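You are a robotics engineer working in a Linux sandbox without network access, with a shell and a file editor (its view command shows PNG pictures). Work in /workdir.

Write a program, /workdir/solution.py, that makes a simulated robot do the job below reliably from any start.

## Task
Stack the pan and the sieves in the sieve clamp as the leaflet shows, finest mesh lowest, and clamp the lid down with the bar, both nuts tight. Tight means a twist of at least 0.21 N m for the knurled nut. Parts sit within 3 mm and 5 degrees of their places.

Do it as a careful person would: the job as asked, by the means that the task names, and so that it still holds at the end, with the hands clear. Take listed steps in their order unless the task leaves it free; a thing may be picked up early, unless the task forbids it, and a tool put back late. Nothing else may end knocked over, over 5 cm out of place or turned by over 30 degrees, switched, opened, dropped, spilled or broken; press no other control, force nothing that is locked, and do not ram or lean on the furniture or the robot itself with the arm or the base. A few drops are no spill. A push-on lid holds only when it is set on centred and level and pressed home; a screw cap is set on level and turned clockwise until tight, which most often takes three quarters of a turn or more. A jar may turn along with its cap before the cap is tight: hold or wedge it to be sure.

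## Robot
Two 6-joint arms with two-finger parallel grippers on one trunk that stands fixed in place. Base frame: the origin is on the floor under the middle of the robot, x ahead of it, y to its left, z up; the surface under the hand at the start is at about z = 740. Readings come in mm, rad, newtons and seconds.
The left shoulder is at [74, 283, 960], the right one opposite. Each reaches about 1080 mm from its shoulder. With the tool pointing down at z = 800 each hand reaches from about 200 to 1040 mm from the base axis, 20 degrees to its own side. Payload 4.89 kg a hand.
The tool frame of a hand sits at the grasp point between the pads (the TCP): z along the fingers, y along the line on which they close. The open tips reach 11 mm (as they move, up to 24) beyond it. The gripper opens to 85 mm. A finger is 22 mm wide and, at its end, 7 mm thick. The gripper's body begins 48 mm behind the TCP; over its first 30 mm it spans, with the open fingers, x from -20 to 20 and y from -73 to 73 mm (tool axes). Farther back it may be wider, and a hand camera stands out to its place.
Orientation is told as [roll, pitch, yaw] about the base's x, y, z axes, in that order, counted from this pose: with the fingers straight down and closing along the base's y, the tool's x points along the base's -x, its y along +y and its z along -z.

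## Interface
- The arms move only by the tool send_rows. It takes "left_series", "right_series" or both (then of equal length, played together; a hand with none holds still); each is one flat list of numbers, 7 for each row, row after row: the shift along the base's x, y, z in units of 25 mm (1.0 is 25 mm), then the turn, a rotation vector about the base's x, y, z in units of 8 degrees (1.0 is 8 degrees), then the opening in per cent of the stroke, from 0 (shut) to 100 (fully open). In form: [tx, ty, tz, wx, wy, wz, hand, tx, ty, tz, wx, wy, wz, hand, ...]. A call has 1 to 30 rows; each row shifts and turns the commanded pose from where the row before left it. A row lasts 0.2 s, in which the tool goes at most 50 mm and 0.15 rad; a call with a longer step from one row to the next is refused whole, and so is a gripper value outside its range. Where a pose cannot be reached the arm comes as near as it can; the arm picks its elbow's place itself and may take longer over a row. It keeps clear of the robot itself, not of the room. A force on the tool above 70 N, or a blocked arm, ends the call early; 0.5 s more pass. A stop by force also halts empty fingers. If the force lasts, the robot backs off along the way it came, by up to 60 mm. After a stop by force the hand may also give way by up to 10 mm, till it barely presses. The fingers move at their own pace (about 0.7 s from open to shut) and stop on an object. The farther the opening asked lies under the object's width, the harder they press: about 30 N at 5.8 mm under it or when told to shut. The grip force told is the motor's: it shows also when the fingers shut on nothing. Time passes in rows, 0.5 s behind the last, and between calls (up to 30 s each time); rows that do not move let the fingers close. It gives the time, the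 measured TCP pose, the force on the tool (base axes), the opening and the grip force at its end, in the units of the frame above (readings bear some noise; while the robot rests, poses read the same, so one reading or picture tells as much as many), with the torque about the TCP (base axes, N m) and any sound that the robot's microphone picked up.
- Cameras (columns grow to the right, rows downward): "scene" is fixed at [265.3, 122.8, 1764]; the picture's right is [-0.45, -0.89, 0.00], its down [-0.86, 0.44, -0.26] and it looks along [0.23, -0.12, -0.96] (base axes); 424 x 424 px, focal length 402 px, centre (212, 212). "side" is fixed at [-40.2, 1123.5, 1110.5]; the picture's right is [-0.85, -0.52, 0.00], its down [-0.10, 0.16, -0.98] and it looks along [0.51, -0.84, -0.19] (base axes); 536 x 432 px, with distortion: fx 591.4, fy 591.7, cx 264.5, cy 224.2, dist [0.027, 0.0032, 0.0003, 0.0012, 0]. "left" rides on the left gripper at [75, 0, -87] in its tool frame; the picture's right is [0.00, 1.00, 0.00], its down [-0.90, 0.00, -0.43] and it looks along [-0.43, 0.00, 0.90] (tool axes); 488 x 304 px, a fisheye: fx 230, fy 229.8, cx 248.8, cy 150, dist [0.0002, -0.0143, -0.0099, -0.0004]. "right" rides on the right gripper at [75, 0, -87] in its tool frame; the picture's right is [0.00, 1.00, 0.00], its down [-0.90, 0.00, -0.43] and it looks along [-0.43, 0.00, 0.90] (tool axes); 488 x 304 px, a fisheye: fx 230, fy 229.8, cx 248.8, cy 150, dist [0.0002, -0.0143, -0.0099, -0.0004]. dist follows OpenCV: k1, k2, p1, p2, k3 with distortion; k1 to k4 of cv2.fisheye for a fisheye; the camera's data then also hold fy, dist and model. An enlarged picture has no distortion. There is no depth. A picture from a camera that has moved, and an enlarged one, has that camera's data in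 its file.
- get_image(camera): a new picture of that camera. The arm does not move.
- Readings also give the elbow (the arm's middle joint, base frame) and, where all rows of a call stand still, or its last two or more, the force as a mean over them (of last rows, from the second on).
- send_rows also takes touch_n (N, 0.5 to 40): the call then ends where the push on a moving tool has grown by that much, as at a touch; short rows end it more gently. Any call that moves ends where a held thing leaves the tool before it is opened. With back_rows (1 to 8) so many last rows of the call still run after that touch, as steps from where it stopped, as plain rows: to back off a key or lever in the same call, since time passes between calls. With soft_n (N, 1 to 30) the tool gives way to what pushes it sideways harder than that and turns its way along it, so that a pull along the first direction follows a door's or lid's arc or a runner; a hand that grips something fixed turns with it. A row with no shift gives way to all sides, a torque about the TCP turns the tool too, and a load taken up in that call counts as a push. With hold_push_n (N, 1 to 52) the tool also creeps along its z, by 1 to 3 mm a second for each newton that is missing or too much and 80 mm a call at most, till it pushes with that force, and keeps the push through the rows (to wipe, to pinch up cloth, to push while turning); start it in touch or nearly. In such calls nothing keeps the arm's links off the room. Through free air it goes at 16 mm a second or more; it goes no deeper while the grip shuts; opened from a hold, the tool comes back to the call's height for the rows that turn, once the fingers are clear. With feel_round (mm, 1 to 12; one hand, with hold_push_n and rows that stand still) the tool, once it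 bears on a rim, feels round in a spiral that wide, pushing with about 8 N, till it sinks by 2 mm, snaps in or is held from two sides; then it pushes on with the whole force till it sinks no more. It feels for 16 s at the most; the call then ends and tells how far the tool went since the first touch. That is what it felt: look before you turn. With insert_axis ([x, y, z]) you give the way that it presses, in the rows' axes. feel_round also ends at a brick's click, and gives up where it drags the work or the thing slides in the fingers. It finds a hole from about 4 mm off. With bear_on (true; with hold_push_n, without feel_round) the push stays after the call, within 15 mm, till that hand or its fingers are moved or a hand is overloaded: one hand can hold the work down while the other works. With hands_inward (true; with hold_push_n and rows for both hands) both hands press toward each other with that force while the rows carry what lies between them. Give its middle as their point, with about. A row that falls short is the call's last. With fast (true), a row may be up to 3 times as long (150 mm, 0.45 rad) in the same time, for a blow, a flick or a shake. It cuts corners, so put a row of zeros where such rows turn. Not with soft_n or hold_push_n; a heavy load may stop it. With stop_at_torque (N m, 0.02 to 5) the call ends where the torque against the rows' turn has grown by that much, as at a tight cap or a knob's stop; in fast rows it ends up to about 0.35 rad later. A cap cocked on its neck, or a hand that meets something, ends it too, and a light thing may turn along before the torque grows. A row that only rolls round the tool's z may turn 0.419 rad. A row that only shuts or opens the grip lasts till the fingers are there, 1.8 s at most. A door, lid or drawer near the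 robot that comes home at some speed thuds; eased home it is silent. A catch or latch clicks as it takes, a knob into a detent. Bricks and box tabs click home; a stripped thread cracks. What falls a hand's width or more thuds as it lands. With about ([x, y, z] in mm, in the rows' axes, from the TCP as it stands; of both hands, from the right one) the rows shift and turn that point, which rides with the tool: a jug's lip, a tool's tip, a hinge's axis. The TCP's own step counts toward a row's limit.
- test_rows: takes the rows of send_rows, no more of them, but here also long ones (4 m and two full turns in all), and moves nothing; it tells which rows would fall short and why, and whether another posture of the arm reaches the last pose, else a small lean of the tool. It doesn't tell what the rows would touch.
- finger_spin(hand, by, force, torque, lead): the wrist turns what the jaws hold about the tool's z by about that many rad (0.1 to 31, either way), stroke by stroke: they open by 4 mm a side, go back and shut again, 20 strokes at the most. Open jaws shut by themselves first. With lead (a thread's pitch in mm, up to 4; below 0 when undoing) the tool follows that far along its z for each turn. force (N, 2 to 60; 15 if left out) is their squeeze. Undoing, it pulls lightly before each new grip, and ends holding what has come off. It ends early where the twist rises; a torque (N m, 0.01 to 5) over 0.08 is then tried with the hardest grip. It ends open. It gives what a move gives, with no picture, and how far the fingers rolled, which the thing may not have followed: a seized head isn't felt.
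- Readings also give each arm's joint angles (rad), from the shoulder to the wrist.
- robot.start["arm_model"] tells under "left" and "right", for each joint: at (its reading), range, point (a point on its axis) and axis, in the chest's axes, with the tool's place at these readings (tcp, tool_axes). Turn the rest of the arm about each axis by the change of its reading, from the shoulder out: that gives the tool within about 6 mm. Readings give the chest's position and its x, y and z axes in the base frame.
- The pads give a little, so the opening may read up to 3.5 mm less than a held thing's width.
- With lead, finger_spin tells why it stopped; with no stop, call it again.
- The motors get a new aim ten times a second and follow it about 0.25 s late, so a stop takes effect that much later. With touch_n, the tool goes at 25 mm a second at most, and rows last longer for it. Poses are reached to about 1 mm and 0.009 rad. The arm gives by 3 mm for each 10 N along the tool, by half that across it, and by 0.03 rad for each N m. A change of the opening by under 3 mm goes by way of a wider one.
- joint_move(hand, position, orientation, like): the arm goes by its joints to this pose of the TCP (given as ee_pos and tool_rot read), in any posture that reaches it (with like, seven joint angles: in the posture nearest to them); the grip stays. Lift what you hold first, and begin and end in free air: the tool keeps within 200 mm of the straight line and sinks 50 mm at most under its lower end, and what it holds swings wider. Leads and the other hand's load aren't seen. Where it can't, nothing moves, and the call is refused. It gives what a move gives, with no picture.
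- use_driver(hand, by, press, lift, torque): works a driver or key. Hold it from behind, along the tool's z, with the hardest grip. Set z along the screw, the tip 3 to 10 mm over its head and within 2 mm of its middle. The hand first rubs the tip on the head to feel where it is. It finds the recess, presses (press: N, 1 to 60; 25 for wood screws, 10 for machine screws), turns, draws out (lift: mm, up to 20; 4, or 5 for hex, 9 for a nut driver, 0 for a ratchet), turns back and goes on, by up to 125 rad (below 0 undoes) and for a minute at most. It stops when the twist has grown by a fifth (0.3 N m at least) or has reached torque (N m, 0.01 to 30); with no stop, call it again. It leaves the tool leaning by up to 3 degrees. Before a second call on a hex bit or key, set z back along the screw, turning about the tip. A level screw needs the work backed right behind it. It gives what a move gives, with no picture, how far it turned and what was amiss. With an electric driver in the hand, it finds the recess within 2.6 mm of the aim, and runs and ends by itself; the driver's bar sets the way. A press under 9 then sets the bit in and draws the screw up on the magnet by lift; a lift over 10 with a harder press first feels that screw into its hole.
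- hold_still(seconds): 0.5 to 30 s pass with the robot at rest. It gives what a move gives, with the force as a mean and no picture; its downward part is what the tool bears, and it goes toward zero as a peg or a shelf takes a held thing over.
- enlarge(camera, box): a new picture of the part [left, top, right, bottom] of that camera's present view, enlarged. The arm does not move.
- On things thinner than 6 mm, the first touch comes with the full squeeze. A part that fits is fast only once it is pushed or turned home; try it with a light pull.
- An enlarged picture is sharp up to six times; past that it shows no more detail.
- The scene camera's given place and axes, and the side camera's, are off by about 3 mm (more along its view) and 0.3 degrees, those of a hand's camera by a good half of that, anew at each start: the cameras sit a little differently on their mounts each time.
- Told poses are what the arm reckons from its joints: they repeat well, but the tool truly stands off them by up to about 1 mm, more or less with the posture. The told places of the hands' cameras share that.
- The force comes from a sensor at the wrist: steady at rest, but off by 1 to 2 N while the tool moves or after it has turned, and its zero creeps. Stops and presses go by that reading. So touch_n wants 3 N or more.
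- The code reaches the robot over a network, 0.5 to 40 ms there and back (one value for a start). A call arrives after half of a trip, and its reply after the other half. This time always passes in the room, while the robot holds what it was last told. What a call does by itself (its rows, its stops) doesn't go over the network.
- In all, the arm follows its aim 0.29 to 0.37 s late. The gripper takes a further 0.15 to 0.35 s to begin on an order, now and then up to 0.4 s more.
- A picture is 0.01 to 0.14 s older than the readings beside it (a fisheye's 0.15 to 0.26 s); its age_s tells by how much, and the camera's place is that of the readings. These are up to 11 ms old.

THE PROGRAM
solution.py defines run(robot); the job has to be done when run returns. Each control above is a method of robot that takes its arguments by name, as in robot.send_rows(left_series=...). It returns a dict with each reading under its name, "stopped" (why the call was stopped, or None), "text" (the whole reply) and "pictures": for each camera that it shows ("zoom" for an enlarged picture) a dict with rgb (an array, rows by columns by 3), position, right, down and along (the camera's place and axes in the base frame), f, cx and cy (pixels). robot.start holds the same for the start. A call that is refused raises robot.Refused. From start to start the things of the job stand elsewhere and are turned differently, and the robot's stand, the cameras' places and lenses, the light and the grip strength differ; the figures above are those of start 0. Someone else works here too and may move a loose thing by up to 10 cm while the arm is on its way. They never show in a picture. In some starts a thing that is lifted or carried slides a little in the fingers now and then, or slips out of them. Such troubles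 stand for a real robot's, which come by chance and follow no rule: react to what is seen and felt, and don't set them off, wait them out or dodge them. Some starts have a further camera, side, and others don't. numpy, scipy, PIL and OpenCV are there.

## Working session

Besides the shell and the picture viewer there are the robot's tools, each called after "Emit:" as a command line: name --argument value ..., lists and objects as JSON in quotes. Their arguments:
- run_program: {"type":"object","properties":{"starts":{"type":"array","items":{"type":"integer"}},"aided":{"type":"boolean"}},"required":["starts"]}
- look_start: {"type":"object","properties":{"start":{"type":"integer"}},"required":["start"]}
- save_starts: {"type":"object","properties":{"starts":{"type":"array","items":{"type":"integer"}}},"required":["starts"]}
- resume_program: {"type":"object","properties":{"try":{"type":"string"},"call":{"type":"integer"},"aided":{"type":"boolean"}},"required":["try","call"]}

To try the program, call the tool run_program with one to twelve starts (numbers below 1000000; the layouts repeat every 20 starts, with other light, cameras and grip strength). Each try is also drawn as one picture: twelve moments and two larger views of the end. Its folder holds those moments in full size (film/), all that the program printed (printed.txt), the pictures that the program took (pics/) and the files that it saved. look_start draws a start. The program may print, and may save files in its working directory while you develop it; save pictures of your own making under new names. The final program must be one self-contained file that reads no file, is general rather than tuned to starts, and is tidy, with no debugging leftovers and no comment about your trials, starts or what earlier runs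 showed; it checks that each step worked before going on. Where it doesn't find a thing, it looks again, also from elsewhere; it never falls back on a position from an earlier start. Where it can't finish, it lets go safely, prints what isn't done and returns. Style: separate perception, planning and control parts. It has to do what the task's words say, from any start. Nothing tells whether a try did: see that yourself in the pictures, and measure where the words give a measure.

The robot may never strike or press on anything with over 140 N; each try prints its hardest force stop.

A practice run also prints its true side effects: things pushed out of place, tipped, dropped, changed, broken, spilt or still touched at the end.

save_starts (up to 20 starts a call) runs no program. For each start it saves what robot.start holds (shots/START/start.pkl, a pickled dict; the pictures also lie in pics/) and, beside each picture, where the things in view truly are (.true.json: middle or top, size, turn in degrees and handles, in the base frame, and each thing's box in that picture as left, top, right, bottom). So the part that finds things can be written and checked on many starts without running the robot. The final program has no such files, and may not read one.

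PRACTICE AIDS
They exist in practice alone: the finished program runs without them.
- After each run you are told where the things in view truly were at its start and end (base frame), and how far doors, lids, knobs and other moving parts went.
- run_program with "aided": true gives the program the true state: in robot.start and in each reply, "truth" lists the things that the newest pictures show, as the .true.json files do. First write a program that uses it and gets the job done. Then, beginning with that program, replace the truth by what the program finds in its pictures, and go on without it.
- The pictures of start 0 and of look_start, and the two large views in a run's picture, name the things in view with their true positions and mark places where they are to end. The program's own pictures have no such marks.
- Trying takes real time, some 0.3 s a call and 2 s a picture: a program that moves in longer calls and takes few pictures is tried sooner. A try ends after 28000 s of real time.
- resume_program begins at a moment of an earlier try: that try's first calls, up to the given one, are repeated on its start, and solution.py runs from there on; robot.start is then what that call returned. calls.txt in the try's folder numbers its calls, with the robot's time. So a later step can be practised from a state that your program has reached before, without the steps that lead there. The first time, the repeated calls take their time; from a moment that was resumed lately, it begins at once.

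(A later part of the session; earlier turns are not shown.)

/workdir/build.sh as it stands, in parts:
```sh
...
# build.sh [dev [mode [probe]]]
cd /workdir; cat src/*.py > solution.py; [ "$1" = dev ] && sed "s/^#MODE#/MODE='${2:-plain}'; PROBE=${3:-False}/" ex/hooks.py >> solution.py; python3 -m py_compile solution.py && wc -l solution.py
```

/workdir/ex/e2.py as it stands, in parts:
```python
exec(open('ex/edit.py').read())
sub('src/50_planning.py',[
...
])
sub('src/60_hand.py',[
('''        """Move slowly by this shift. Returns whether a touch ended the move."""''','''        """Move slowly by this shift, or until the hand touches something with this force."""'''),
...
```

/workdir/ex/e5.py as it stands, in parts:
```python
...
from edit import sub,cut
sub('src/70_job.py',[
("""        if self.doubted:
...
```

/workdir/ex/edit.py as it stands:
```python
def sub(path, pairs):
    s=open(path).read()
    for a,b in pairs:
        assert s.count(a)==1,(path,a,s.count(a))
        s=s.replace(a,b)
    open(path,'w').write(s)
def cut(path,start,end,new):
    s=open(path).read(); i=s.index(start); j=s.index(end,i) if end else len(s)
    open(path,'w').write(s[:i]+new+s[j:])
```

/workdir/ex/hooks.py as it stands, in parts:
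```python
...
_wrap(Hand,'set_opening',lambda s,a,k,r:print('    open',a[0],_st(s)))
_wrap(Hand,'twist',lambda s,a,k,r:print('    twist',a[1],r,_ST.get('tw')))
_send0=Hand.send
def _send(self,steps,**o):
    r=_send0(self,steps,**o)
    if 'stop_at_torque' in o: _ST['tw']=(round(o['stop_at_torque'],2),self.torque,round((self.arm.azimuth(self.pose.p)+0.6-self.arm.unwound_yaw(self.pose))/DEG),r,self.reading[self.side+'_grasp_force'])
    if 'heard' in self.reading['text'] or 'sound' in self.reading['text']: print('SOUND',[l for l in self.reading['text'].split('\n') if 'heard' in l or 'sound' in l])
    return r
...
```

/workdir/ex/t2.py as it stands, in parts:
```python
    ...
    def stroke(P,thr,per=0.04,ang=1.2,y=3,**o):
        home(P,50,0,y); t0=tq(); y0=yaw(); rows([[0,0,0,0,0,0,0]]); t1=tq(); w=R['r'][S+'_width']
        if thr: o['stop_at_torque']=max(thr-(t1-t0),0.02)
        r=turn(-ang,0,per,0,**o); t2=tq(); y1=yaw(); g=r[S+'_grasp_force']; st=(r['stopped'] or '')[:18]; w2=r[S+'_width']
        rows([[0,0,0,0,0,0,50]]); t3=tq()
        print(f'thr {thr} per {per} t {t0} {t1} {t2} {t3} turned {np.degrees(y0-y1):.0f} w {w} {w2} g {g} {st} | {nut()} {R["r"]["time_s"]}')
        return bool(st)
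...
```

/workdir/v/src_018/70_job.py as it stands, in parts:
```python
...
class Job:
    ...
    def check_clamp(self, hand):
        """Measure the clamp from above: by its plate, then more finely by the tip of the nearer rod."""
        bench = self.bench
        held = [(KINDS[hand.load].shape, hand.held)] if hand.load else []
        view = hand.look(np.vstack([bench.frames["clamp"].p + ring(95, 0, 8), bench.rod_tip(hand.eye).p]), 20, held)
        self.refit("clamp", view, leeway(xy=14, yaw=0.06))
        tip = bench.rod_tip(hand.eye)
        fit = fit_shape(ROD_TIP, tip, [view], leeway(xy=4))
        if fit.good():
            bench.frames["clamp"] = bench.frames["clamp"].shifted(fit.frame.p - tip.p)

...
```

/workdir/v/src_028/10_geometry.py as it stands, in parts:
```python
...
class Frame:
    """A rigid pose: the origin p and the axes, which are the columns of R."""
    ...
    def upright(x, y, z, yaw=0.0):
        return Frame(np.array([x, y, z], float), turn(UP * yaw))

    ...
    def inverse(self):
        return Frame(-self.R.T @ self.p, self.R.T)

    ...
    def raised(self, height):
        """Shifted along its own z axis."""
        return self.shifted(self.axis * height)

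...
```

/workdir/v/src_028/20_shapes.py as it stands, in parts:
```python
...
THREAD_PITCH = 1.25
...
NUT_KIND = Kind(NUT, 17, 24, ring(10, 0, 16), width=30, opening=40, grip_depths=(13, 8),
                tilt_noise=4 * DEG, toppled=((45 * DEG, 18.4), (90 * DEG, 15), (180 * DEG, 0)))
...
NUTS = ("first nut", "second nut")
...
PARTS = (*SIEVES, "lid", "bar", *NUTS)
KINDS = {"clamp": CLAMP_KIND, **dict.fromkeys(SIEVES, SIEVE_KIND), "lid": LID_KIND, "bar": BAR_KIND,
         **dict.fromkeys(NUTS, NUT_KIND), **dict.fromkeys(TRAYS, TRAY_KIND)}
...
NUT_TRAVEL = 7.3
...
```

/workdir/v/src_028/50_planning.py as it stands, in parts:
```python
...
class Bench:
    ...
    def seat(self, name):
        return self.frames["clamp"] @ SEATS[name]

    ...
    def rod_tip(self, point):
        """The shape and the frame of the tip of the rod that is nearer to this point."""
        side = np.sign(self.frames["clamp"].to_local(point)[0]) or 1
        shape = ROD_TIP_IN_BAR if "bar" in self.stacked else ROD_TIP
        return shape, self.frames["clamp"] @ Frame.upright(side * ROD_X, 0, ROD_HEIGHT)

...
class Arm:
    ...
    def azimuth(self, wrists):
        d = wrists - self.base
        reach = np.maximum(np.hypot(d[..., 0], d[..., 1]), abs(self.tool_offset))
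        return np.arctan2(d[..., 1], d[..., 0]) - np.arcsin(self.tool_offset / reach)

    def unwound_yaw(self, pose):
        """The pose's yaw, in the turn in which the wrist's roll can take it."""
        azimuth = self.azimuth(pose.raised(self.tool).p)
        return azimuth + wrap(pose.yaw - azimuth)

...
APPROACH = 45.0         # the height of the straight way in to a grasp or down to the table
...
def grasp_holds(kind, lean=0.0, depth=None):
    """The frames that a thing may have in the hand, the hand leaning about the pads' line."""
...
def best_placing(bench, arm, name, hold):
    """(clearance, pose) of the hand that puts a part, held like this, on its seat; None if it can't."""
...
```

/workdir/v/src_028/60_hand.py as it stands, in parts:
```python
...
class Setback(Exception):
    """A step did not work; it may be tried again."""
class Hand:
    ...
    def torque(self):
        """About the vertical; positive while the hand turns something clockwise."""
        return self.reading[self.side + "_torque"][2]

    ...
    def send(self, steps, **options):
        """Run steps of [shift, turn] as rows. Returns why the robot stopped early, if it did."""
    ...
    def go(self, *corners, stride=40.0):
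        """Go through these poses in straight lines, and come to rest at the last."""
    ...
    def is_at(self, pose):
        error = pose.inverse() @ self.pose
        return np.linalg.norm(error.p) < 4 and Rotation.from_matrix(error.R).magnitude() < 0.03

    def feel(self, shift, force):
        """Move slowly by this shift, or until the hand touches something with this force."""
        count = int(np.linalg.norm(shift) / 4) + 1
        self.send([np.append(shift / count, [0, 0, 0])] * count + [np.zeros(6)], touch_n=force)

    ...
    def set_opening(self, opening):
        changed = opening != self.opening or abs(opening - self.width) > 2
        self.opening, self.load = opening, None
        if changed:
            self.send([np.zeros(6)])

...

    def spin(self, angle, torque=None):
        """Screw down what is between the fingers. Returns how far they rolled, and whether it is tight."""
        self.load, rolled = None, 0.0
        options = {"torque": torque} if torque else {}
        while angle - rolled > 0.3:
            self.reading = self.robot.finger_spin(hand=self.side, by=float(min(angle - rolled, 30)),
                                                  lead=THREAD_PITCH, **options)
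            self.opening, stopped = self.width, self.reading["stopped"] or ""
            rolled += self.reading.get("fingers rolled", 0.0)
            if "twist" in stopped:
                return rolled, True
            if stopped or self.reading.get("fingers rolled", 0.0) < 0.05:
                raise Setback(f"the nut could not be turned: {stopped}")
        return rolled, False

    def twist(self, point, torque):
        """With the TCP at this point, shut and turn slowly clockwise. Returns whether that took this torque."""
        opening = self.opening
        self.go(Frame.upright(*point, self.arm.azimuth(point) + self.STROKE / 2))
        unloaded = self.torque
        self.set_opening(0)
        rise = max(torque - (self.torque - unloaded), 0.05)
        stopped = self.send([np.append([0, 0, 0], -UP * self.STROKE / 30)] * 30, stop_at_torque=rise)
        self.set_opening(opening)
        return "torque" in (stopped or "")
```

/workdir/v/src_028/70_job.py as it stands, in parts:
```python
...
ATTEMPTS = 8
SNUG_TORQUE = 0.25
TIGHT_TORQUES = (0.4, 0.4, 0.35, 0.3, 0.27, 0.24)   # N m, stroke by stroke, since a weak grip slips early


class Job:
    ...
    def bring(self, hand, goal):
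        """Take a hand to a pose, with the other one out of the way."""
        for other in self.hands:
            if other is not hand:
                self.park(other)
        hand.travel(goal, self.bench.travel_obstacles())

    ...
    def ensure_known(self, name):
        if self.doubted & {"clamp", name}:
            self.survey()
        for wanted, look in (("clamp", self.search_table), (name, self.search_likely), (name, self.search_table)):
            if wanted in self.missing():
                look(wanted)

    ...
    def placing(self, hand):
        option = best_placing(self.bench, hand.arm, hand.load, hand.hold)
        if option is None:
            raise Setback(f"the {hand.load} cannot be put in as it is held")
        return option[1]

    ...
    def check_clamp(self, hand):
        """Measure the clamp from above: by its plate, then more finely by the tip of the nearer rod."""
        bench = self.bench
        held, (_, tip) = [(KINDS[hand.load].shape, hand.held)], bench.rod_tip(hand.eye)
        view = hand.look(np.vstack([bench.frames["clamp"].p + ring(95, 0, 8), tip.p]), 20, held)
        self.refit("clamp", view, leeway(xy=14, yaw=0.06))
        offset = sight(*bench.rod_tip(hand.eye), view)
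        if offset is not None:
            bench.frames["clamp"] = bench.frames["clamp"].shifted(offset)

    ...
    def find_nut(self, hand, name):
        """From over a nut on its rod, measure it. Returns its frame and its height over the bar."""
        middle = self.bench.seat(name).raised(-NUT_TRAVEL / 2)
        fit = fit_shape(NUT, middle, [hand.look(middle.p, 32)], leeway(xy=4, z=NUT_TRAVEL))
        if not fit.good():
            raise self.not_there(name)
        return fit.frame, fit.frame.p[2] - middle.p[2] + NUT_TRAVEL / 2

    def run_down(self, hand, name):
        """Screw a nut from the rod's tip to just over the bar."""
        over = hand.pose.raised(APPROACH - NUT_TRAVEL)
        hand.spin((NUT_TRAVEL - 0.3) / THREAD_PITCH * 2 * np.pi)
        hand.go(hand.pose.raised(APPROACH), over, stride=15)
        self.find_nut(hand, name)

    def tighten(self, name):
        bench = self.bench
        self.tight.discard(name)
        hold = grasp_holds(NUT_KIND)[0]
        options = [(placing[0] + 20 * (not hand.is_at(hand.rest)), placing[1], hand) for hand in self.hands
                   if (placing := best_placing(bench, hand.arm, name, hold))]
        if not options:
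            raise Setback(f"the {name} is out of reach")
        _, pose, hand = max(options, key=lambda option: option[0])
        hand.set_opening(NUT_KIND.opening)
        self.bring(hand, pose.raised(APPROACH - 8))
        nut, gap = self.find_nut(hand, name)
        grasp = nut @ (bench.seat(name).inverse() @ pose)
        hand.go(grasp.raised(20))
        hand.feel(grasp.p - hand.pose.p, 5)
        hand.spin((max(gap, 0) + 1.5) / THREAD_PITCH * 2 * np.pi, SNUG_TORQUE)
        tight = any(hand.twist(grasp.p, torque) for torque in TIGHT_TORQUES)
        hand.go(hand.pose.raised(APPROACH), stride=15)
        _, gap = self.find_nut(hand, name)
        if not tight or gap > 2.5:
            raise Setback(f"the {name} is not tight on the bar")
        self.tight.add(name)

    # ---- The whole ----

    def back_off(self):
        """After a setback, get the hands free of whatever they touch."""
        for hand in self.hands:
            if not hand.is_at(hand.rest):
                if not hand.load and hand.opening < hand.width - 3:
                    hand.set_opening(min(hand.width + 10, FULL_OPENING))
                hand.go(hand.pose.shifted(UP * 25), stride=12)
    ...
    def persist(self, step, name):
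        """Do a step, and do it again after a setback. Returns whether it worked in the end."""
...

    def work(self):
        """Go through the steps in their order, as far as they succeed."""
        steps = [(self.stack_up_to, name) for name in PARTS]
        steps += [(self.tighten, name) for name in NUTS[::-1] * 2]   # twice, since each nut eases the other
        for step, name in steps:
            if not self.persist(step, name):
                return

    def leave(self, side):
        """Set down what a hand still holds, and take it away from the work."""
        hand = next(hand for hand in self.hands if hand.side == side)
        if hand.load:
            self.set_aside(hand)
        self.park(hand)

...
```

```bash
cd /workdir; cat > ex/e10.py <<'EOF'
exec(open('ex/edit.py').read())
sub('src/60_hand.py',[
('''    def spin(self, angle, torque=None):
        """Screw down what is between the fingers. Returns how far they rolled, and whether it is tight."""
        self.load, rolled = None, 0.0
        options = {"torque": torque} if torque else {}
        while angle - rolled > 0.3:
            self.reading = self.robot.finger_spin(hand=self.side, by=float(min(angle - rolled, 30)),
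                                                  lead=THREAD_PITCH, **options)
            self.opening, stopped = self.width, self.reading["stopped"] or ""
            rolled += self.reading.get("fingers rolled", 0.0)
            if "twist" in stopped:
                return rolled, True
            if stopped or self.reading.get("fingers rolled", 0.0) < 0.05:
                raise Setback(f"the nut could not be turned: {stopped}")
        return rolled, False
''','''    def spin(self, depth):
        """Screw what is between the fingers this far down its thread, or until it meets resistance."""
        self.load, angle = None, 2 * np.pi * depth / THREAD_PITCH
        while angle > 0.3:
            self.reading = self.robot.finger_spin(hand=self.side, by=float(min(angle, 30)), lead=THREAD_PITCH)
            stopped, rolled = self.reading["stopped"] or "", self.reading.get("fingers rolled", 0.0)
            self.opening, angle = self.width, angle - rolled
            if "twist" in stopped:
                return
            if stopped or rolled < 0.05:
                raise Setback(f"the nut could not be turned: {stopped}")
'''),
('''    def twist(self, point, torque):
        """With the TCP at this point, shut and turn slowly clockwise. Returns whether that took this torque."""
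        opening = self.opening
        self.go(Frame.upright(*point, self.arm.azimuth(point) + self.STROKE / 2))
        unloaded = self.torque
        self.set_opening(0)
        rise = max(torque - (self.torque - unloaded), 0.05)
        stopped = self.send([np.append([0, 0, 0], -UP * self.STROKE / 30)] * 30, stop_at_torque=rise)
        self.set_opening(opening)
        return "torque" in (stopped or "")
''','''    def twist(self, point, torque, strokes):
        """Turn the nut at this point slowly clockwise, stroke by stroke. Returns whether it took this torque."""
        opening = self.opening
        for _ in range(strokes):
            self.go(Frame.upright(*point, self.arm.azimuth(point) + self.STROKE / 2))
            unloaded = self.torque
            self.set_opening(0)
            if abs(self.width - NUT_KIND.width) > 4.5:
                raise Setback("the fingers did not close on the nut")
            rise = max(torque - (self.torque - unloaded), 0.05)
            stopped = self.send([np.append([0, 0, 0], -UP * self.STROKE / 30)] * 30, stop_at_torque=rise)
            self.set_opening(opening)
            if stopped and "torque" not in stopped:
                raise Setback(f"the nut could not be turned: {stopped}")
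            if stopped:
                return True
        return False
'''),
])
sub('src/70_job.py',[
('''SNUG_TORQUE = 0.25
TIGHT_TORQUES = (0.4, 0.4, 0.35, 0.3, 0.27, 0.24)   # N m, stroke by stroke, since a weak grip slips early
''','''TIGHT_TORQUE = 0.22     # N m that a nut must take
FULL_TORQUE = 0.4       # N m that it is given, unless the fingers slip before
'''),
('''        held, (_, tip) = [(KINDS[hand.load].shape, hand.held)], bench.rod_tip(hand.eye)
''','''        held = [(KINDS[hand.load].shape, hand.held)] if hand.load else []
        _, tip = bench.rod_tip(hand.eye)
'''),
('''        hand.spin((NUT_TRAVEL - 0.3) / THREAD_PITCH * 2 * np.pi)
''','''        hand.spin(NUT_TRAVEL - 0.3)
'''),
])
cut('src/70_job.py','    def tighten(self, name):','    # ---- The whole ----','''    def hover_at_rod(self, name):
        """Take the best hand over a nut on its rod. Returns the hand and the hold that it is to have."""
        bench = self.bench
        options = [(placing[0] + 20 * (not hand.is_at(hand.rest)), placing[1], hand) for hand in self.hands
                   if (placing := best_placing(bench, hand.arm, name, grasp_holds(NUT_KIND)[0]))]
        if not options:
            raise Setback(f"the {name} is out of reach")
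        _, pose, hand = max(options, key=lambda option: option[0])
        hand.set_opening(NUT_KIND.opening)
        self.bring(hand, pose.raised(APPROACH - 8))
        return hand, pose.inverse() @ bench.seat(name)

    def tighten(self, name):
        self.tight.discard(name)
        self.ensure_known("clamp")
        hand, hold = self.hover_at_rod(name)
        if self.bench.setbacks:
            self.check_clamp(hand)
        nut, gap = self.find_nut(hand, name)
        grasp = nut @ hold.inverse()
        hand.go(grasp.raised(20))
        hand.feel(grasp.p - hand.pose.p, 5)
        if np.linalg.norm(grasp.p - hand.pose.p) > 4:
            raise Setback(f"the fingers did not get down round the {name}")
        hand.spin(gap - 1)
        tight = hand.twist(grasp.p, TIGHT_TORQUE, strokes=10)
        if tight:
            hand.twist(grasp.p, FULL_TORQUE, strokes=3)
        hand.go(hand.pose.raised(APPROACH), stride=15)
        _, gap = self.find_nut(hand, name)
        if not tight or gap > 2.5:
            raise Setback(f"the {name} is not tight on the bar")
        self.tight.add(name)

''')
cut('src/70_job.py','    def work(self):','    def leave(self, side):','''    def work(self):
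        """Stack the parts in their order and, if they are all in, tighten the nuts by turns."""
        if all(self.persist(self.stack_up_to, name) for name in PARTS):
            for name in NUTS[::-1] * 2:
                self.persist(self.tighten, name)

''')
sub('ex/hooks.py',[("print('    twist',a[1],r,_ST.get('tw')))","print('    twist',a[1],r,_ST.pop('tw',None)))"),
("_ST['tw']=(round(o['stop_at_torque'],2),self.torque,round((self.arm.azimuth(self.pose.p)+0.6-self.arm.unwound_yaw(self.pose))/DEG),r,self.reading[self.side+'_grasp_force'])",
 "_ST.setdefault('tw',[]).append((round(o['stop_at_torque'],2),self.torque,round((self.arm.azimuth(self.pose.p)+0.6-self.arm.unwound_yaw(self.pose))/DEG),self.reading[self.side+'_grasp_force']))")])
EOF
python3 ex/e10.py && ./build.sh dev plain; grep -n "NUT_KIND\b" src/20_shapes.py src/50_planning.py; grep -n "NUT_TRAVEL" src/20_shapes.py; sed -n '/def set_opening/,/def picture/p' src/60_hand.py; grep -h "^  gap" runs/02[678]_*/printed.txt | awk '{print $2}' | sort -n | uniq -c | tr '\n' ' '
```

```text
1918 solution.py
src/20_shapes.py:84:NUT_KIND = Kind(NUT, 17, 24, ring(10, 0, 16), width=30, opening=40, grip_depths=(13, 8),
src/20_shapes.py:95:         **dict.fromkeys(NUTS, NUT_KIND), **dict.fromkeys(TRAYS, TRAY_KIND)}
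106:NUT_TRAVEL = 7.3
109:         **{name: Frame.upright(side * ROD_X, 0, BAR_TOP + 17 + NUT_TRAVEL) for name, side in zip(NUTS, (1, -1))}}
    def set_opening(self, opening):
        changed = opening != self.opening or abs(opening - self.width) > 2
        self.opening, self.load = opening, None
        if changed:
            self.send([np.zeros(6)])

    def picture(self, box):
      1 -2.0       2 -1.7       1 -1.6       3 -1.4       1 -1.3       8 -1.2       5 -1.1      11 -1.0       7 -0.9       7 -0.8      14 -0.7      12 -0.6      16 -0.5      10 -0.4      17 -0.3      10 -0.2       5 -0.1       6 -0.0       2 0.0       9 0.1       9 0.2      12 0.3       5 0.4       2 0.5       1 0.6       1 0.7       1 0.8       2 0.9       1 1.0       1 1.1       1 1.2 
```

```bash
cd /workdir; rm -rf v/src_031; cp -r src v/src_031
```

```text
(no output)
```

Emit:
run_program --starts '[219,207,223,224,225,226,227,228,229,230,231,232]'

```text
start 219: the program ran to its end; ended at 1202 s after 379 calls; force stops 0; side effects: none; picture: runs/031_start219/film.png
truly, at the start (base frame, mm): sieve clamp middle [669.0, -33.0, 843.0], turned -127.0 degrees; sieve pan middle [695.0, -274.0, 758.0], turned -90.0 degrees; purple sieve middle [818.0, 28.0, 754.0], turned -179.0 degrees; blue sieve middle [567.0, 284.0, 758.0], turned 119.0 degrees; green sieve middle [803.0, -274.0, 758.0], turned -90.0 degrees; yellow sieve middle [649.0, 154.0, 758.0], turned -107.0 degrees; orange sieve middle [775.0, 154.0, 758.0], turned 31.0 degrees; red sieve middle [498.0, 19.0, 754.0], turned 28.0 degrees; sieve lid middle [681.0, 287.0, 761.0], turned -98.0 degrees; clamp bar middle [566.0, -296.0, 759.0], turned 12.0 degrees; knurled nut middle [458.0,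 -223.0, 748.0], turned 92.0 degrees; knurled nut middle [625.0, -172.0, 748.0], turned -73.0 degrees; sieve clamp tray middle [695.0, -330.0, 746.0], turned -90.0 degrees; sieve tray middle [673.0, 232.0, 745.0], turned -98.0 degrees; sieve stack leaflet middle [976.0, -79.0, 873.0], turned -91.0 degrees
truly, at the end (base frame, mm): sieve clamp middle [669.0, -33.0, 843.0], turned -127.0 degrees; sieve pan middle [668.0, -33.0, 772.0], turned -128.0 degrees; purple sieve middle [668.0, -33.0, 794.0], turned -127.0 degrees; blue sieve middle [668.0, -33.0, 816.0], turned -127.0 degrees; green sieve middle [669.0, -33.0, 838.0], turned 53.0 degrees; yellow sieve middle [669.0, -33.0, 860.0], turned -127.0 degrees; orange sieve middle [669.0, -33.0, 882.0], turned 51.0 degrees; red sieve middle [668.0, -33.0, 904.0], turned 51.0 degrees; sieve lid middle [668.0, -33.0, 929.0], turned -136.0 degrees; clamp bar middle [669.0, -33.0, 927.0], turned 53.0 degrees; knurled nut middle [631.0, -82.0, 941.0], turned 15.0 degrees; knurled nut middle [706.0, 17.0, 941.0], turned -23.0 degrees
-90 tilt 0.2 F[-1.6, 1.6, 2.0] w 40.3 t 1202.2   err [ 0.2 -0.9 -0.1]
Done.
END real 2550 cpu 172
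                                                                                                                                                                                                                                                                                                                                                                                                                                                                                                                                                                                                                                                                                                                                                                                                                                                                                                                                                                                                                                                                                                                                                                                                                                                                                                                                                                                                                                                                                                                                                                                                                                                                                                                                                                                                                                                                                                                                                                                                                                                                                                                                                                                                                                                                                                                                                                                                                                                                                                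.

start 207: the program ran to its end; ended at 1077 s after 346 calls; force stops 0; side effects: none; picture: runs/031_start207/film.png
truly, at the start (base frame, mm): sieve clamp middle [662.0, -91.0, 843.0], turned -171.0 degrees; sieve pan middle [665.0, -269.0, 758.0], turned 149.0 degrees; purple sieve middle [806.0, 149.0, 758.0], turned 171.0 degrees; blue sieve middle [645.0, 275.0, 758.0], turned 116.0 degrees; green sieve middle [440.0, -112.0, 754.0], turned 73.0 degrees; yellow sieve middle [695.0, 164.0, 758.0], turned -90.0 degrees; orange sieve middle [775.0, 303.0, 758.0], turned -17.0 degrees; red sieve middle [587.0, 164.0, 758.0], turned -90.0 degrees; sieve lid middle [394.0, 239.0, 757.0], turned -167.0 degrees; clamp bar middle [867.0, -483.0, 746.0], turned 173.0 degrees; knurled nut middle [571.0, -411.0, 752.0], turned 171.0 degrees; knurled nut middle [908.0, -342.0, 748.0], turned 60.0 degrees; sieve clamp tray middle [695.0, -330.0, 746.0], turned -90.0 degrees; sieve tray middle [695.0, 220.0, 745.0], turned -90.0 degrees; sieve stack leaflet middle [973.0, -63.0, 873.0], turned -90.0 degrees
truly, at the end (base frame, mm): sieve clamp middle [662.0, -91.0, 843.0], turned -171.0 degrees; sieve pan middle [662.0, -91.0, 772.0], turned -171.0 degrees; purple sieve middle [662.0, -91.0, 794.0], turned 10.0 degrees; blue sieve middle [662.0, -92.0, 816.0], turned 9.0 degrees; green sieve middle [663.0, -92.0, 838.0], turned 8.0 degrees; yellow sieve middle [663.0, -93.0, 860.0], turned -173.0 degrees; orange sieve middle [662.0, -92.0, 882.0], turned 8.0 degrees; red sieve middle [662.0, -92.0, 904.0], turned -171.0 degrees; sieve lid middle [663.0, -92.0, 929.0], turned 156.0 degrees; clamp bar middle [662.0, -92.0, 927.0], turned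 -171.0 degrees; knurled nut middle [601.0, -101.0, 941.0], turned 149.0 degrees; knurled nut middle [723.0, -82.0, 941.0], turned 89.0 degrees
 90 tilt 0.3 F[-0.1, 0.5, -0.6] w 40.5 t 1077.2   err [-0.2 -0.1 -0.5]
Done.
END real 2185 cpu 93
                                                                                                                                                                                                                                                                                                                                                                                                                                                                                                                                                                                                                                                                                                                                                                                                                                                                                                                                                                                                                                                                                                                                                                                                                                                                                                                                                                                                                                                                                                                                                                                                                                                                                                                                                                                                                                                                                                                                                                                                                                                                                                                                                                                                                                              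                                                                                                                                                                                                                                                  .

start 223: the program ran to its end; ended at 963 s after 307 calls; force stops 0; side effects: none; picture: runs/031_start223/film.png
truly, at the start (base frame, mm): sieve clamp middle [704.0, 49.0, 843.0], turned -164.0 degrees; sieve pan middle [697.0, -255.0, 758.0], turned 73.0 degrees; purple sieve middle [438.0, 180.0, 754.0], turned -126.0 degrees; blue sieve middle [587.0, 326.0, 758.0], turned -90.0 degrees; green sieve middle [447.0, -217.0, 754.0], turned -69.0 degrees; yellow sieve middle [655.0, 217.0, 758.0], turned 144.0 degrees; orange sieve middle [803.0, 326.0, 758.0], turned -90.0 degrees; red sieve middle [514.0, 24.0, 754.0], turned 21.0 degrees; sieve lid middle [695.0, 326.0, 761.0], turned -90.0 degrees; clamp bar middle [561.0, -380.0, 755.0], turned -1.0 degrees; knurled nut middle [544.0, -146.0, 750.0], turned -147.0 degrees; knurled nut middle [653.0, -120.0, 748.0], turned 27.0 degrees; sieve tray middle [695.0, 270.0, 745.0], turned -90.0 degrees; sieve clamp tray middle [695.0, -280.0, 746.0], turned -90.0 degrees
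truly, at the end (base frame, mm): sieve clamp middle [704.0, 49.0, 843.0], turned -164.0 degrees; sieve pan middle [703.0, 48.0, 772.0], turned 14.0 degrees; purple sieve middle [704.0, 48.0, 794.0], turned -164.0 degrees; blue sieve middle [704.0, 48.0, 816.0], turned -165.0 degrees; green sieve middle [703.0, 49.0, 838.0], turned 15.0 degrees; yellow sieve middle [703.0, 48.0, 860.0], turned -166.0 degrees; orange sieve middle [703.0, 48.0, 882.0], turned 16.0 degrees; red sieve middle [703.0, 48.0, 904.0], turned 15.0 degrees; sieve lid middle [704.0, 49.0, 929.0], turned -120.0 degrees; clamp bar middle [704.0, 49.0, 927.0], turned 16.0 degrees; knurled nut middle [644.0, 32.0, 941.0], turned 75.0 degrees; knurled nut middle [763.0, 65.0, 941.0], turned 1.0 degrees
yaw 90 tilt 0.2 F[0.9, 0.4, 0.1] w 40.0 t 963.4   err [-0.2  1.3  0.4]
Done.
END real 1662 cpu 92
                                                                                                                                                                                                                                                                                                                                                                                                                                                                                                                                                                                                                                                                                                                                                                                                                                                                                                                                                                                                                                                                                                                                                                                                                                                                                                                                                                                                                                                                                                                                                                                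                                                                                                                                                                                                                                                                                                                                                                                                                                                                                                                                                                                                                                                                                                                                                                                                                                                                                                                .

start 224: the program ran to its end; ended at 960 s after 306 calls; force stops 0; side effects: none; picture: runs/031_start224/film.png
truly, at the start (base frame, mm): sieve clamp middle [598.0, 104.0, 843.0], turned 170.0 degrees; sieve pan middle [604.0, -198.0, 758.0], turned -152.0 degrees; purple sieve middle [760.0, 86.0, 754.0], turned -1.0 degrees; blue sieve middle [530.0, 300.0, 758.0], turned 15.0 degrees; green sieve middle [738.0, -149.0, 758.0], turned -85.0 degrees; yellow sieve middle [645.0, 264.0, 758.0], turned -90.0 degrees; orange sieve middle [753.0, 376.0, 758.0], turned -90.0 degrees; red sieve middle [408.0, 66.0, 754.0], turned -83.0 degrees; sieve lid middle [645.0, 376.0, 761.0], turned -90.0 degrees; clamp bar middle [817.0, -275.0, 755.0], turned -42.0 degrees; knurled nut middle [561.0, -286.0, 752.0], turned -74.0 degrees; knurled nut middle [635.0, -30.0, 748.0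], turned 142.0 degrees; sieve clamp tray middle [635.0, -214.0, 746.0], turned -85.0 degrees; sieve tray middle [645.0, 320.0, 745.0], turned -90.0 degrees; sieve stack leaflet middle [925.0, 45.0, 873.0], turned -90.0 degrees
truly, at the end (base frame, mm): sieve clamp middle [598.0, 104.0, 843.0], turned 170.0 degrees; sieve pan middle [597.0, 104.0, 772.0], turned 171.0 degrees; purple sieve middle [598.0, 103.0, 794.0], turned -9.0 degrees; blue sieve middle [599.0, 104.0, 816.0], turned -9.0 degrees; green sieve middle [598.0, 104.0, 838.0], turned -11.0 degrees; yellow sieve middle [598.0, 104.0, 860.0], turned 169.0 degrees; orange sieve middle [598.0, 104.0, 882.0], turned 169.0 degrees; red sieve middle [597.0, 103.0, 904.0], turned -10.0 degrees; sieve lid middle [597.0, 103.0, 929.0], turned -100.0 degrees; clamp bar middle [598.0, 104.0, 927.0], turned -10.0 degrees; knurled nut middle [659.0, 94.0, 941.0], turned -40.0 degrees; knurled nut middle [537.0, 115.0, 941.0], turned 114.0 degrees; sieve clamp tray middle [635.0, -214.0, 746.0], turned -85.0 degrees
aw 90 tilt 0.1 F[0.1, 0.1, 0.0] w 40.0 t 959.5   err [ 0.   0.5 -0.4]
Done.
END real 1740 cpu 104
                                                                                                                                                                                                                                                                                                                                                                                                                                                                                                                                                                                                                                                                                                                                                                                                                                                                                                                                                                                                                                                                                                                                                                                                                                                         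                                                                                                                                                                                                                                                                                                                                                                                                                                                                                                                                                                                                                                                                                                                                                                                                                                                                                                                                                                                                                                                                                                                                                                                                                                       .

start 225: the program ran to its end; ended at 516 s after 231 calls; force stops 0; side effects: none; picture: runs/031_start225/film.png
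truly, at the start (base frame, mm): sieve clamp middle [781.0, -70.0, 843.0], turned -9.0 degrees; sieve pan middle [614.0, -67.0, 754.0], turned -62.0 degrees; purple sieve middle [816.0, 97.0, 754.0], turned 156.0 degrees; blue sieve middle [686.0, 356.0, 758.0], turned 171.0 degrees; green sieve middle [841.0, -295.0, 758.0], turned -134.0 degrees; yellow sieve middle [656.0, 222.0, 758.0], turned 16.0 degrees; orange sieve middle [873.0, 375.0, 758.0], turned -52.0 degrees; red sieve middle [529.0, 63.0, 754.0], turned 47.0 degrees; sieve lid middle [492.0, 194.0, 757.0], turned 10.0 degrees; clamp bar middle [912.0, -404.0, 756.0], turned -160.0 degrees; knurled nut middle [678.0, -352.0, 752.0], turned 123.0 degrees; knurled nut middle [683.0, -408.0, 752.0], turned -8.0 degrees; sieve tray middle [746.0, 306.0, 745.0], turned -90.0 degrees; sieve clamp tray middle [731.0, -324.0, 746.0], turned -83.0 degrees
truly, at the end (base frame, mm): sieve clamp middle [781.0, -70.0, 843.0], turned -9.0 degrees; sieve pan middle [782.0, -70.0, 772.0], turned -8.0 degrees; purple sieve middle [782.0, -70.0, 794.0], turned 171.0 degrees; blue sieve middle [781.0, -71.0, 816.0], turned 171.0 degrees; green sieve middle [782.0, -71.0, 838.0], turned 171.0 degrees; yellow sieve middle [781.0, -70.0, 860.0], turned -7.0 degrees; orange sieve middle [781.0, -70.0, 882.0], turned -8.0 degrees; red sieve middle [781.0, -69.0, 904.0], turned -9.0 degrees; sieve lid middle [476.0, 285.0, 757.0], turned 12.0 degrees; clamp bar middle [912.0, -404.0, 756.0], turned -160.0 degrees; knurled nut middle [678.0, -352.0, 752.0], turned 123.0 degrees; knurled nut middle [683.0, -408.0, 752.0], turned -8.0 degrees
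is not in the clamp; the first nut is not tight; the second nut is not tight
END real 633 cpu 107
                                                                                                                                                                                                                                                                                                                                                                                                                                                                                                                                                                                                                                                                                                                                                                                                                                                                                                                                                                                                                                                                                                                                                                                                                                                                                                                                                                                                                                                                                                                                                                                                                                                                                                                                                                                                                                                                                                                                                                                                                                                                                                                                                                                                                                                                                                                                                                                              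                                                                                                  .

start 226: the program ran to its end; ended at 1036 s after 338 calls; force stops 0; side effects: none; picture: runs/031_start226/film.png
truly, at the start (base frame, mm): sieve clamp middle [690.0, 62.0, 843.0], turned -90.0 degrees; sieve pan middle [695.0, -174.0, 758.0], turned -90.0 degrees; purple sieve middle [823.0, 65.0, 754.0], turned -92.0 degrees; blue sieve middle [587.0, 376.0, 758.0], turned -90.0 degrees; green sieve middle [696.0, -274.0, 758.0], turned 94.0 degrees; yellow sieve middle [696.0, 265.0, 758.0], turned -90.0 degrees; orange sieve middle [803.0, 378.0, 758.0], turned -90.0 degrees; red sieve middle [378.0, 194.0, 754.0], turned 102.0 degrees; sieve lid middle [695.0, 377.0, 761.0], turned -90.0 degrees; clamp bar middle [540.0, 39.0, 746.0], turned -134.0 degrees; knurled nut middle [811.0, -363.0, 750.0], turned -157.0 degrees; knurled nut middle [871.0, -284.0, 751.0], turned 61.0 degrees; sieve tray middle [696.0, 321.0, 745.0], turned -90.0 degrees; sieve clamp tray middle [695.0, -230.0, 746.0], turned -90.0 degrees
truly, at the end (base frame, mm): sieve clamp middle [690.0, 62.0, 843.0], turned -90.0 degrees; sieve pan middle [690.0, 62.0, 772.0], turned -90.0 degrees; purple sieve middle [690.0, 62.0, 794.0], turned -90.0 degrees; blue sieve middle [690.0, 61.0, 816.0], turned -91.0 degrees; green sieve middle [690.0, 61.0, 838.0], turned 91.0 degrees; yellow sieve middle [690.0, 61.0, 860.0], turned -88.0 degrees; orange sieve middle [690.0, 61.0, 882.0], turned -88.0 degrees; red sieve middle [690.0, 61.0, 904.0], turned 92.0 degrees; sieve lid middle [690.0, 61.0, 929.0], turned -133.0 degrees; clamp bar middle [689.0, 62.0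, 927.0], turned 90.0 degrees; knurled nut middle [689.0, 124.0, 941.0], turned -135.0 degrees; knurled nut middle [690.0, 0.0, 941.0], turned 131.0 degrees
 90 tilt 0.2 F[0.1, 0.4, -0.6] w 40.4 t 1035.8   err [ 1.3  0.3 -0.7]
Done.
END real 1985 cpu 108
                                                                                                                                                                                                                                                                                                                                                                                                                                                                                                                                                                                                                                                                                                                                                                                                                                                                                                                                                                                                                                                                                                                                                                                                                                                                                                                                                                                                                                                                                                                                                                                                                                                                                                                                                                                                                                                                                                                                                                                                                                                                                                                                                                                                                                 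                                                                                                                                                                                                                                                               .

start 227: the program ran to its end; ended at 1043 s after 338 calls; force stops 0; side effects: none; picture: runs/031_start227/film.png
truly, at the start (base frame, mm): sieve clamp middle [662.0, -91.0, 843.0], turned -171.0 degrees; sieve pan middle [665.0, -269.0, 758.0], turned 149.0 degrees; purple sieve middle [806.0, 149.0, 758.0], turned 171.0 degrees; blue sieve middle [645.0, 275.0, 758.0], turned 116.0 degrees; green sieve middle [440.0, -111.0, 754.0], turned 73.0 degrees; yellow sieve middle [695.0, 164.0, 758.0], turned -90.0 degrees; orange sieve middle [775.0, 303.0, 758.0], turned -17.0 degrees; red sieve middle [587.0, 164.0, 758.0], turned -90.0 degrees; sieve lid middle [394.0, 239.0, 757.0], turned -167.0 degrees; clamp bar middle [867.0, -482.0, 746.0], turned 173.0 degrees; knurled nut middle [571.0, -411.0, 752.0], turned 171.0 degrees; knurled nut middle [908.0, -342.0, 748.0], turned 60.0 degrees; sieve clamp tray middle [695.0, -330.0, 746.0], turned -90.0 degrees; sieve tray middle [695.0, 220.0, 745.0], turned -90.0 degrees; sieve stack leaflet middle [973.0, -63.0, 873.0], turned -90.0 degrees
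truly, at the end (base frame, mm): sieve clamp middle [662.0, -91.0, 843.0], turned -171.0 degrees; sieve pan middle [662.0, -91.0, 772.0], turned -168.0 degrees; purple sieve middle [663.0, -91.0, 794.0], turned -169.0 degrees; blue sieve middle [662.0, -91.0, 816.0], turned 8.0 degrees; green sieve middle [663.0, -91.0, 838.0], turned 8.0 degrees; yellow sieve middle [663.0, -91.0, 860.0], turned -172.0 degrees; orange sieve middle [662.0, -90.0, 882.0], turned 8.0 degrees; red sieve middle [662.0, -91.0, 904.0], turned 9.0 degrees; sieve lid middle [662.0, -91.0, 929.0], turned 157.0 degrees; clamp bar middle [662.0, -92.0, 927.0], turned -171.0 degrees; knurled nut middle [601.0, -101.0, 941.0], turned 159.0 degrees; knurled nut middle [723.0, -81.0, 941.0], turned 81.0 degrees
0 tilt 0.1 F[-1.1, -1.1, -0.9] w 40.0 t 1043.2   err [-0.1  0.6 -0.1]
Done.
END real 2013 cpu 136
                                                                                                                                                                                                                                                                                                                                                                                                                                                                                                                                                                                                                                                                                                                                                                                                                                                                                                                                                                                                                                                                                                                                                                                                                                                                                                                                                                                                                                                                                                                                                                    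                                                                                                                                                                                                                                                                                                                                                                                                                                                                                                                                                                                                                                                                                                                                                                                                                                                                                                                            .

start 228: the program ran to its end; ended at 964 s after 309 calls; force stops 0; side effects: none; picture: runs/031_start228/film.png
truly, at the start (base frame, mm): sieve clamp middle [599.0, -47.0, 843.0], turned -141.0 degrees; sieve pan middle [721.0, -326.0, 758.0], turned -13.0 degrees; purple sieve middle [782.0, 69.0, 756.0], turned 60.0 degrees; blue sieve middle [561.0, 276.0, 758.0], turned -88.0 degrees; green sieve middle [771.0, -138.0, 754.0], turned -112.0 degrees; yellow sieve middle [793.0, 187.0, 758.0], turned -2.0 degrees; orange sieve middle [777.0, 283.0, 758.0], turned -88.0 degrees; red sieve middle [546.0, 164.0, 758.0], turned -112.0 degrees; sieve lid middle [664.0, 223.0, 761.0], turned -114.0 degrees; clamp bar middle [587.0, -354.0, 757.0], turned -74.0 degrees; knurled nut middle [679.0, -187.0, 748.0], turned -115.0 degrees; knurled nut middle [817.0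, -418.0, 752.0], turned 143.0 degrees; sieve tray middle [671.0, 224.0, 745.0], turned -88.0 degrees; sieve clamp tray middle [675.0, -335.0, 746.0], turned -91.0 degrees
truly, at the end (base frame, mm): sieve clamp middle [599.0, -47.0, 843.0], turned -141.0 degrees; sieve pan middle [598.0, -47.0, 772.0], turned 39.0 degrees; purple sieve middle [599.0, -48.0, 794.0], turned 38.0 degrees; blue sieve middle [600.0, -47.0, 816.0], turned -142.0 degrees; green sieve middle [599.0, -47.0, 838.0], turned -142.0 degrees; yellow sieve middle [599.0, -47.0, 860.0], turned 38.0 degrees; orange sieve middle [599.0, -47.0, 882.0], turned -141.0 degrees; red sieve middle [599.0, -47.0, 904.0], turned -141.0 degrees; sieve lid middle [600.0, -46.0, 929.0], turned -120.0 degrees; clamp bar middle [599.0, -47.0, 927.0], turned 40.0 degrees; knurled nut middle [647.0, -8.0, 941.0], turned -159.0 degrees; knurled nut middle [551.0, -86.0, 941.0], turned 108.0 degrees
 90 tilt 0.2 F[0.8, -0.8, -0.9] w 39.6 t 964.2   err [ 0.3 -0.1  0.5]
Done.
END real 1946 cpu 104
                                                                                                                                                                                                                                                                                                                                                                                                                                                                                                                                                                                                                                                                                                                                                                                                                                                                                                                                                                                                                                                                                                                                                                                                                                                                                                                                                                                   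                                                                                                                                                                                                                                                                                                                                                                                                                                                                                                                                                                                                                                                                                                                                                                                                                                                                                                                                                                                                                                                                                                             .

start 229: the program ran to its end; ended at 1024 s after 329 calls; force stops 0; side effects: none; picture: runs/031_start229/film.png
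truly, at the start (base frame, mm): sieve clamp middle [532.0, 52.0, 843.0], turned 56.0 degrees; sieve pan middle [765.0, -180.0, 758.0], turned 127.0 degrees; purple sieve middle [813.0, 242.0, 758.0], turned 154.0 degrees; blue sieve middle [630.0, 391.0, 758.0], turned 66.0 degrees; green sieve middle [762.0, -300.0, 758.0], turned -35.0 degrees; yellow sieve middle [695.0, 264.0, 758.0], turned -90.0 degrees; orange sieve middle [809.0, 393.0, 758.0], turned -131.0 degrees; red sieve middle [587.0, 264.0, 758.0], turned -90.0 degrees; sieve lid middle [452.0, 347.0, 757.0], turned -80.0 degrees; clamp bar middle [534.0, -292.0, 757.0], turned -24.0 degrees; knurled nut middle [734.0, -396.0, 748.0], turned 106.0 degrees; knurled nut middle [816.0, -43.0, 748.0], turned 46.0 degrees; sieve tray middle [695.0, 320.0, 745.0], turned -90.0 degrees; sieve clamp tray middle [695.0, -230.0, 746.0], turned -90.0 degrees
truly, at the end (base frame, mm): sieve clamp middle [532.0, 52.0, 843.0], turned 56.0 degrees; sieve pan middle [532.0, 52.0, 772.0], turned 55.0 degrees; purple sieve middle [531.0, 52.0, 794.0], turned 56.0 degrees; blue sieve middle [532.0, 52.0, 816.0], turned 56.0 degrees; green sieve middle [531.0, 52.0, 838.0], turned 55.0 degrees; yellow sieve middle [531.0, 52.0, 860.0], turned -125.0 degrees; orange sieve middle [531.0, 52.0, 882.0], turned 56.0 degrees; red sieve middle [532.0, 52.0, 904.0], turned -125.0 degrees; sieve lid middle [532.0, 51.0, 929.0], turned -163.0 degrees; clamp bar middle [532.0, 52.0, 927.0], turned 56.0 degrees; knurled nut middle [566.0, 103.0, 941.0], turned -125.0 degrees; knurled nut middle [497.0, 1.0, 941.0], turned -12.0 degrees
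90 tilt 0.1 F[-0.1, -0.6, 0.0] w 40.0 t 1024.1   err [-0.4  0.4  0.8]
Done.
END real 1750 cpu 126
                                                                                                                                                                                                                                                                                                                                                                                                                                                                                                                                                                                                                                                                                                                                                                                                                                                                                                                                                                                                                                                                                                                                                                                                                                                                                                                                                                                                                                                                                                                                                                                                                                                                                                                                                                                                                                                                                                                                                                                                                                                                                                                                                                                                                                                                                                                                                                                              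                                                                                                  .

start 230: the program ran to its end; ended at 1046 s after 356 calls; force stops 0; side effects: none; picture: runs/031_start230/film.png
truly, at the start (base frame, mm): sieve clamp middle [775.0, -6.0, 843.0], turned 72.0 degrees; sieve pan middle [544.0, -36.0, 754.0], turned 82.0 degrees; purple sieve middle [725.0, 205.0, 758.0], turned 11.0 degrees; blue sieve middle [554.0, 356.0, 758.0], turned -94.0 degrees; green sieve middle [717.0, -218.0, 758.0], turned -55.0 degrees; yellow sieve middle [522.0, 67.0, 754.0], turned -96.0 degrees; orange sieve middle [787.0, 339.0, 758.0], turned 40.0 degrees; red sieve middle [547.0, 244.0, 758.0], turned -94.0 degrees; sieve lid middle [662.0, 349.0, 761.0], turned -94.0 degrees; clamp bar middle [615.0, -332.0, 750.0], turned 26.0 degrees; knurled nut middle [417.0, -304.0, 748.0], turned 146.0 degrees; knurled nut middle [828.0, -202.0, 752.0], turned -164.0 degrees; sieve clamp tray middle [695.0, -280.0, 746.0], turned -90.0 degrees; sieve tray middle [658.0, 293.0, 745.0], turned -94.0 degrees
truly, at the end (base frame, mm): sieve clamp middle [775.0, -6.0, 843.0], turned 72.0 degrees; sieve pan middle [775.0, -5.0, 772.0], turned 71.0 degrees; purple sieve middle [775.0, -6.0, 794.0], turned -109.0 degrees; blue sieve middle [775.0, -6.0, 816.0], turned -110.0 degrees; green sieve middle [775.0, -5.0, 838.0], turned -109.0 degrees; yellow sieve middle [775.0, -5.0, 860.0], turned -110.0 degrees; orange sieve middle [775.0, -6.0, 882.0], turned 70.0 degrees; red sieve middle [776.0, -6.0, 904.0], turned -109.0 degrees; sieve lid middle [775.0, -6.0, 929.0], turned -113.0 degrees; clamp bar middle [775.0,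 -7.0, 927.0], turned 72.0 degrees; knurled nut middle [755.0, -65.0, 941.0], turned -158.0 degrees; knurled nut middle [794.0, 53.0, 942.0], turned -69.0 degrees
90 tilt 0.0 F[-1.2, 1.3, -1.2] w 40.8 t 1046.0   err [ 0.4 -1.1 -0.3]
Done.
END real 1840 cpu 124
                                                                                                                                                                                                                                                                                                                                                                                                                                                                                                                                                                                                                                                                                                                                                                                                                                                                                                                                                                                                                                                                                                                                                                                                                                                                                                                                                                                                                                                                                                                                                                                                                                                                                                                                                                                                                                                                                                                                                                                                                                                                                                                                                                                                                           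                                                                                                                                                                                                                                                                     .

start 231: the program ran to its end; ended at 1069 s after 330 calls; force stops 0; side effects: none; picture: runs/031_start231/film.png
truly, at the start (base frame, mm): sieve clamp middle [703.0, -17.0, 843.0], turned -22.0 degrees; sieve pan middle [344.0, -153.0, 754.0], turned -89.0 degrees; purple sieve middle [754.0, 186.0, 758.0], turned -65.0 degrees; blue sieve middle [537.0, 326.0, 758.0], turned -90.0 degrees; green sieve middle [662.0, -295.0, 758.0], turned 52.0 degrees; yellow sieve middle [645.0, 214.0, 758.0], turned -90.0 degrees; orange sieve middle [498.0, 11.0, 754.0], turned 44.0 degrees; red sieve middle [537.0, 214.0, 758.0], turned -90.0 degrees; sieve lid middle [645.0, 326.0, 761.0], turned -90.0 degrees; clamp bar middle [566.0, -336.0, 757.0], turned -79.0 degrees; knurled nut middle [526.0, -147.0, 750.0], turned 22.0 degrees; knurled nut middle [754.0, -358.0, 752.0], turned 16.0 degrees; sieve clamp tray middle [645.0, -280.0, 746.0], turned -90.0 degrees; sieve tray middle [645.0, 270.0, 745.0], turned -90.0 degrees; sieve stack leaflet middle [925.0, 40.0, 873.0], turned -91.0 degrees
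truly, at the end (base frame, mm): sieve clamp middle [703.0, -17.0, 843.0], turned -22.0 degrees; sieve pan middle [703.0, -17.0, 772.0], turned -22.0 degrees; purple sieve middle [704.0, -17.0, 794.0], turned 157.0 degrees; blue sieve middle [703.0, -17.0, 816.0], turned 157.0 degrees; green sieve middle [703.0, -17.0, 838.0], turned 157.0 degrees; yellow sieve middle [703.0, -17.0, 860.0], turned 157.0 degrees; orange sieve middle [702.0, -17.0, 882.0], turned -23.0 degrees; red sieve middle [702.0, -17.0, 904.0], turned 158.0 degrees; sieve lid middle [702.0, -17.0, 929.0], turned -112.0 degrees; clamp bar middle [703.0, -17.0, 927.0], turned -22.0 degrees; knurled nut middle [645.0, 6.0, 941.0], turned 16.0 degrees; knurled nut middle [760.0, -40.0, 941.0], turned 106.0 degrees; sieve clamp tray middle [645.0, -281.0, 746.0], turned -90.0 degrees
 90 tilt 0.1 F[0.4, 0.6, -0.5] w 40.4 t 1069.2   err [-0.5  0.4 -0.5]
Done.
END real 2390 cpu 106
                                                                                                                                                                                                                                                                                                                                                                                                                                                                                                                                                                                                                                                                                                                                                                                                                                                                                                                                                                                                                                                                                                                                                                                                                                                                                                                                                                                                                                                                                             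                                                                                                                                                                                                                                                                                                                                                                                                                                                                                                                                                                                                                                                                                                                                                                                                                                                                                                                                                                                                   .

start 232: the program ran to its end; ended at 999 s after 311 calls; force stops 0; side effects: none; picture: runs/031_start232/film.png
truly, at the start (base frame, mm): sieve clamp middle [692.0, -166.0, 843.0], turned -177.0 degrees; sieve pan middle [423.0, -268.0, 754.0], turned -124.0 degrees; purple sieve middle [751.0, 109.0, 758.0], turned -92.0 degrees; blue sieve middle [331.0, 37.0, 754.0], turned 11.0 degrees; green sieve middle [642.0, -335.0, 758.0], turned -43.0 degrees; yellow sieve middle [657.0, 82.0, 758.0], turned -97.0 degrees; orange sieve middle [754.0, 221.0, 758.0], turned -92.0 degrees; red sieve middle [540.0, 230.0, 758.0], turned -77.0 degrees; sieve lid middle [646.0, 224.0, 761.0], turned -92.0 degrees; clamp bar middle [506.0, -80.0, 746.0], turned 94.0 degrees; knurled nut middle [536.0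, -303.0, 752.0], turned 119.0 degrees; knurled nut middle [561.0, -436.0, 752.0], turned 115.0 degrees; sieve tray middle [645.0, 168.0, 745.0], turned -92.0 degrees; sieve clamp tray middle [645.0, -380.0, 746.0], turned -90.0 degrees
truly, at the end (base frame, mm): sieve clamp middle [692.0, -166.0, 843.0], turned -177.0 degrees; sieve pan middle [692.0, -166.0, 772.0], turned 2.0 degrees; purple sieve middle [693.0, -166.0, 794.0], turned -178.0 degrees; blue sieve middle [692.0, -166.0, 816.0], turned 1.0 degrees; green sieve middle [692.0, -166.0, 838.0], turned 3.0 degrees; yellow sieve middle [692.0, -166.0, 860.0], turned -177.0 degrees; orange sieve middle [692.0, -165.0, 882.0], turned -178.0 degrees; red sieve middle [692.0, -166.0, 904.0], turned -179.0 degrees; sieve lid middle [692.0, -167.0, 929.0], turned -134.0 degrees; clamp bar middle [691.0, -166.0, 927.0], turned -177.0 degrees; knurled nut middle [630.0, -169.0, 941.0], turned 0.0 degrees; knurled nut middle [754.0, -163.0, 941.0], turned -173.0 degrees; sieve clamp tray middle [645.0, -380.0, 746.0], turned -90.0 degrees
aw 90 tilt 0.2 F[-0.3, -1.5, -0.4] w 40.0 t 998.5   err [0.3 0.9 0.5]
Done.
END real 1798 cpu 105
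                                                                                                                                                                                                                                                                                                                                                                                                                                                                                                                                                                                                                                                                                                                                                                                                                                                                                                                                                                                                                                                                                                                                                                                                                                                                                                                                                                                                                                                                                                                                                                                                                                                                                                                                                                                                                                                                                                                                                                                                                                                                                                                                                                                                                                                                                                                                                                                                                                                                                                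.
```

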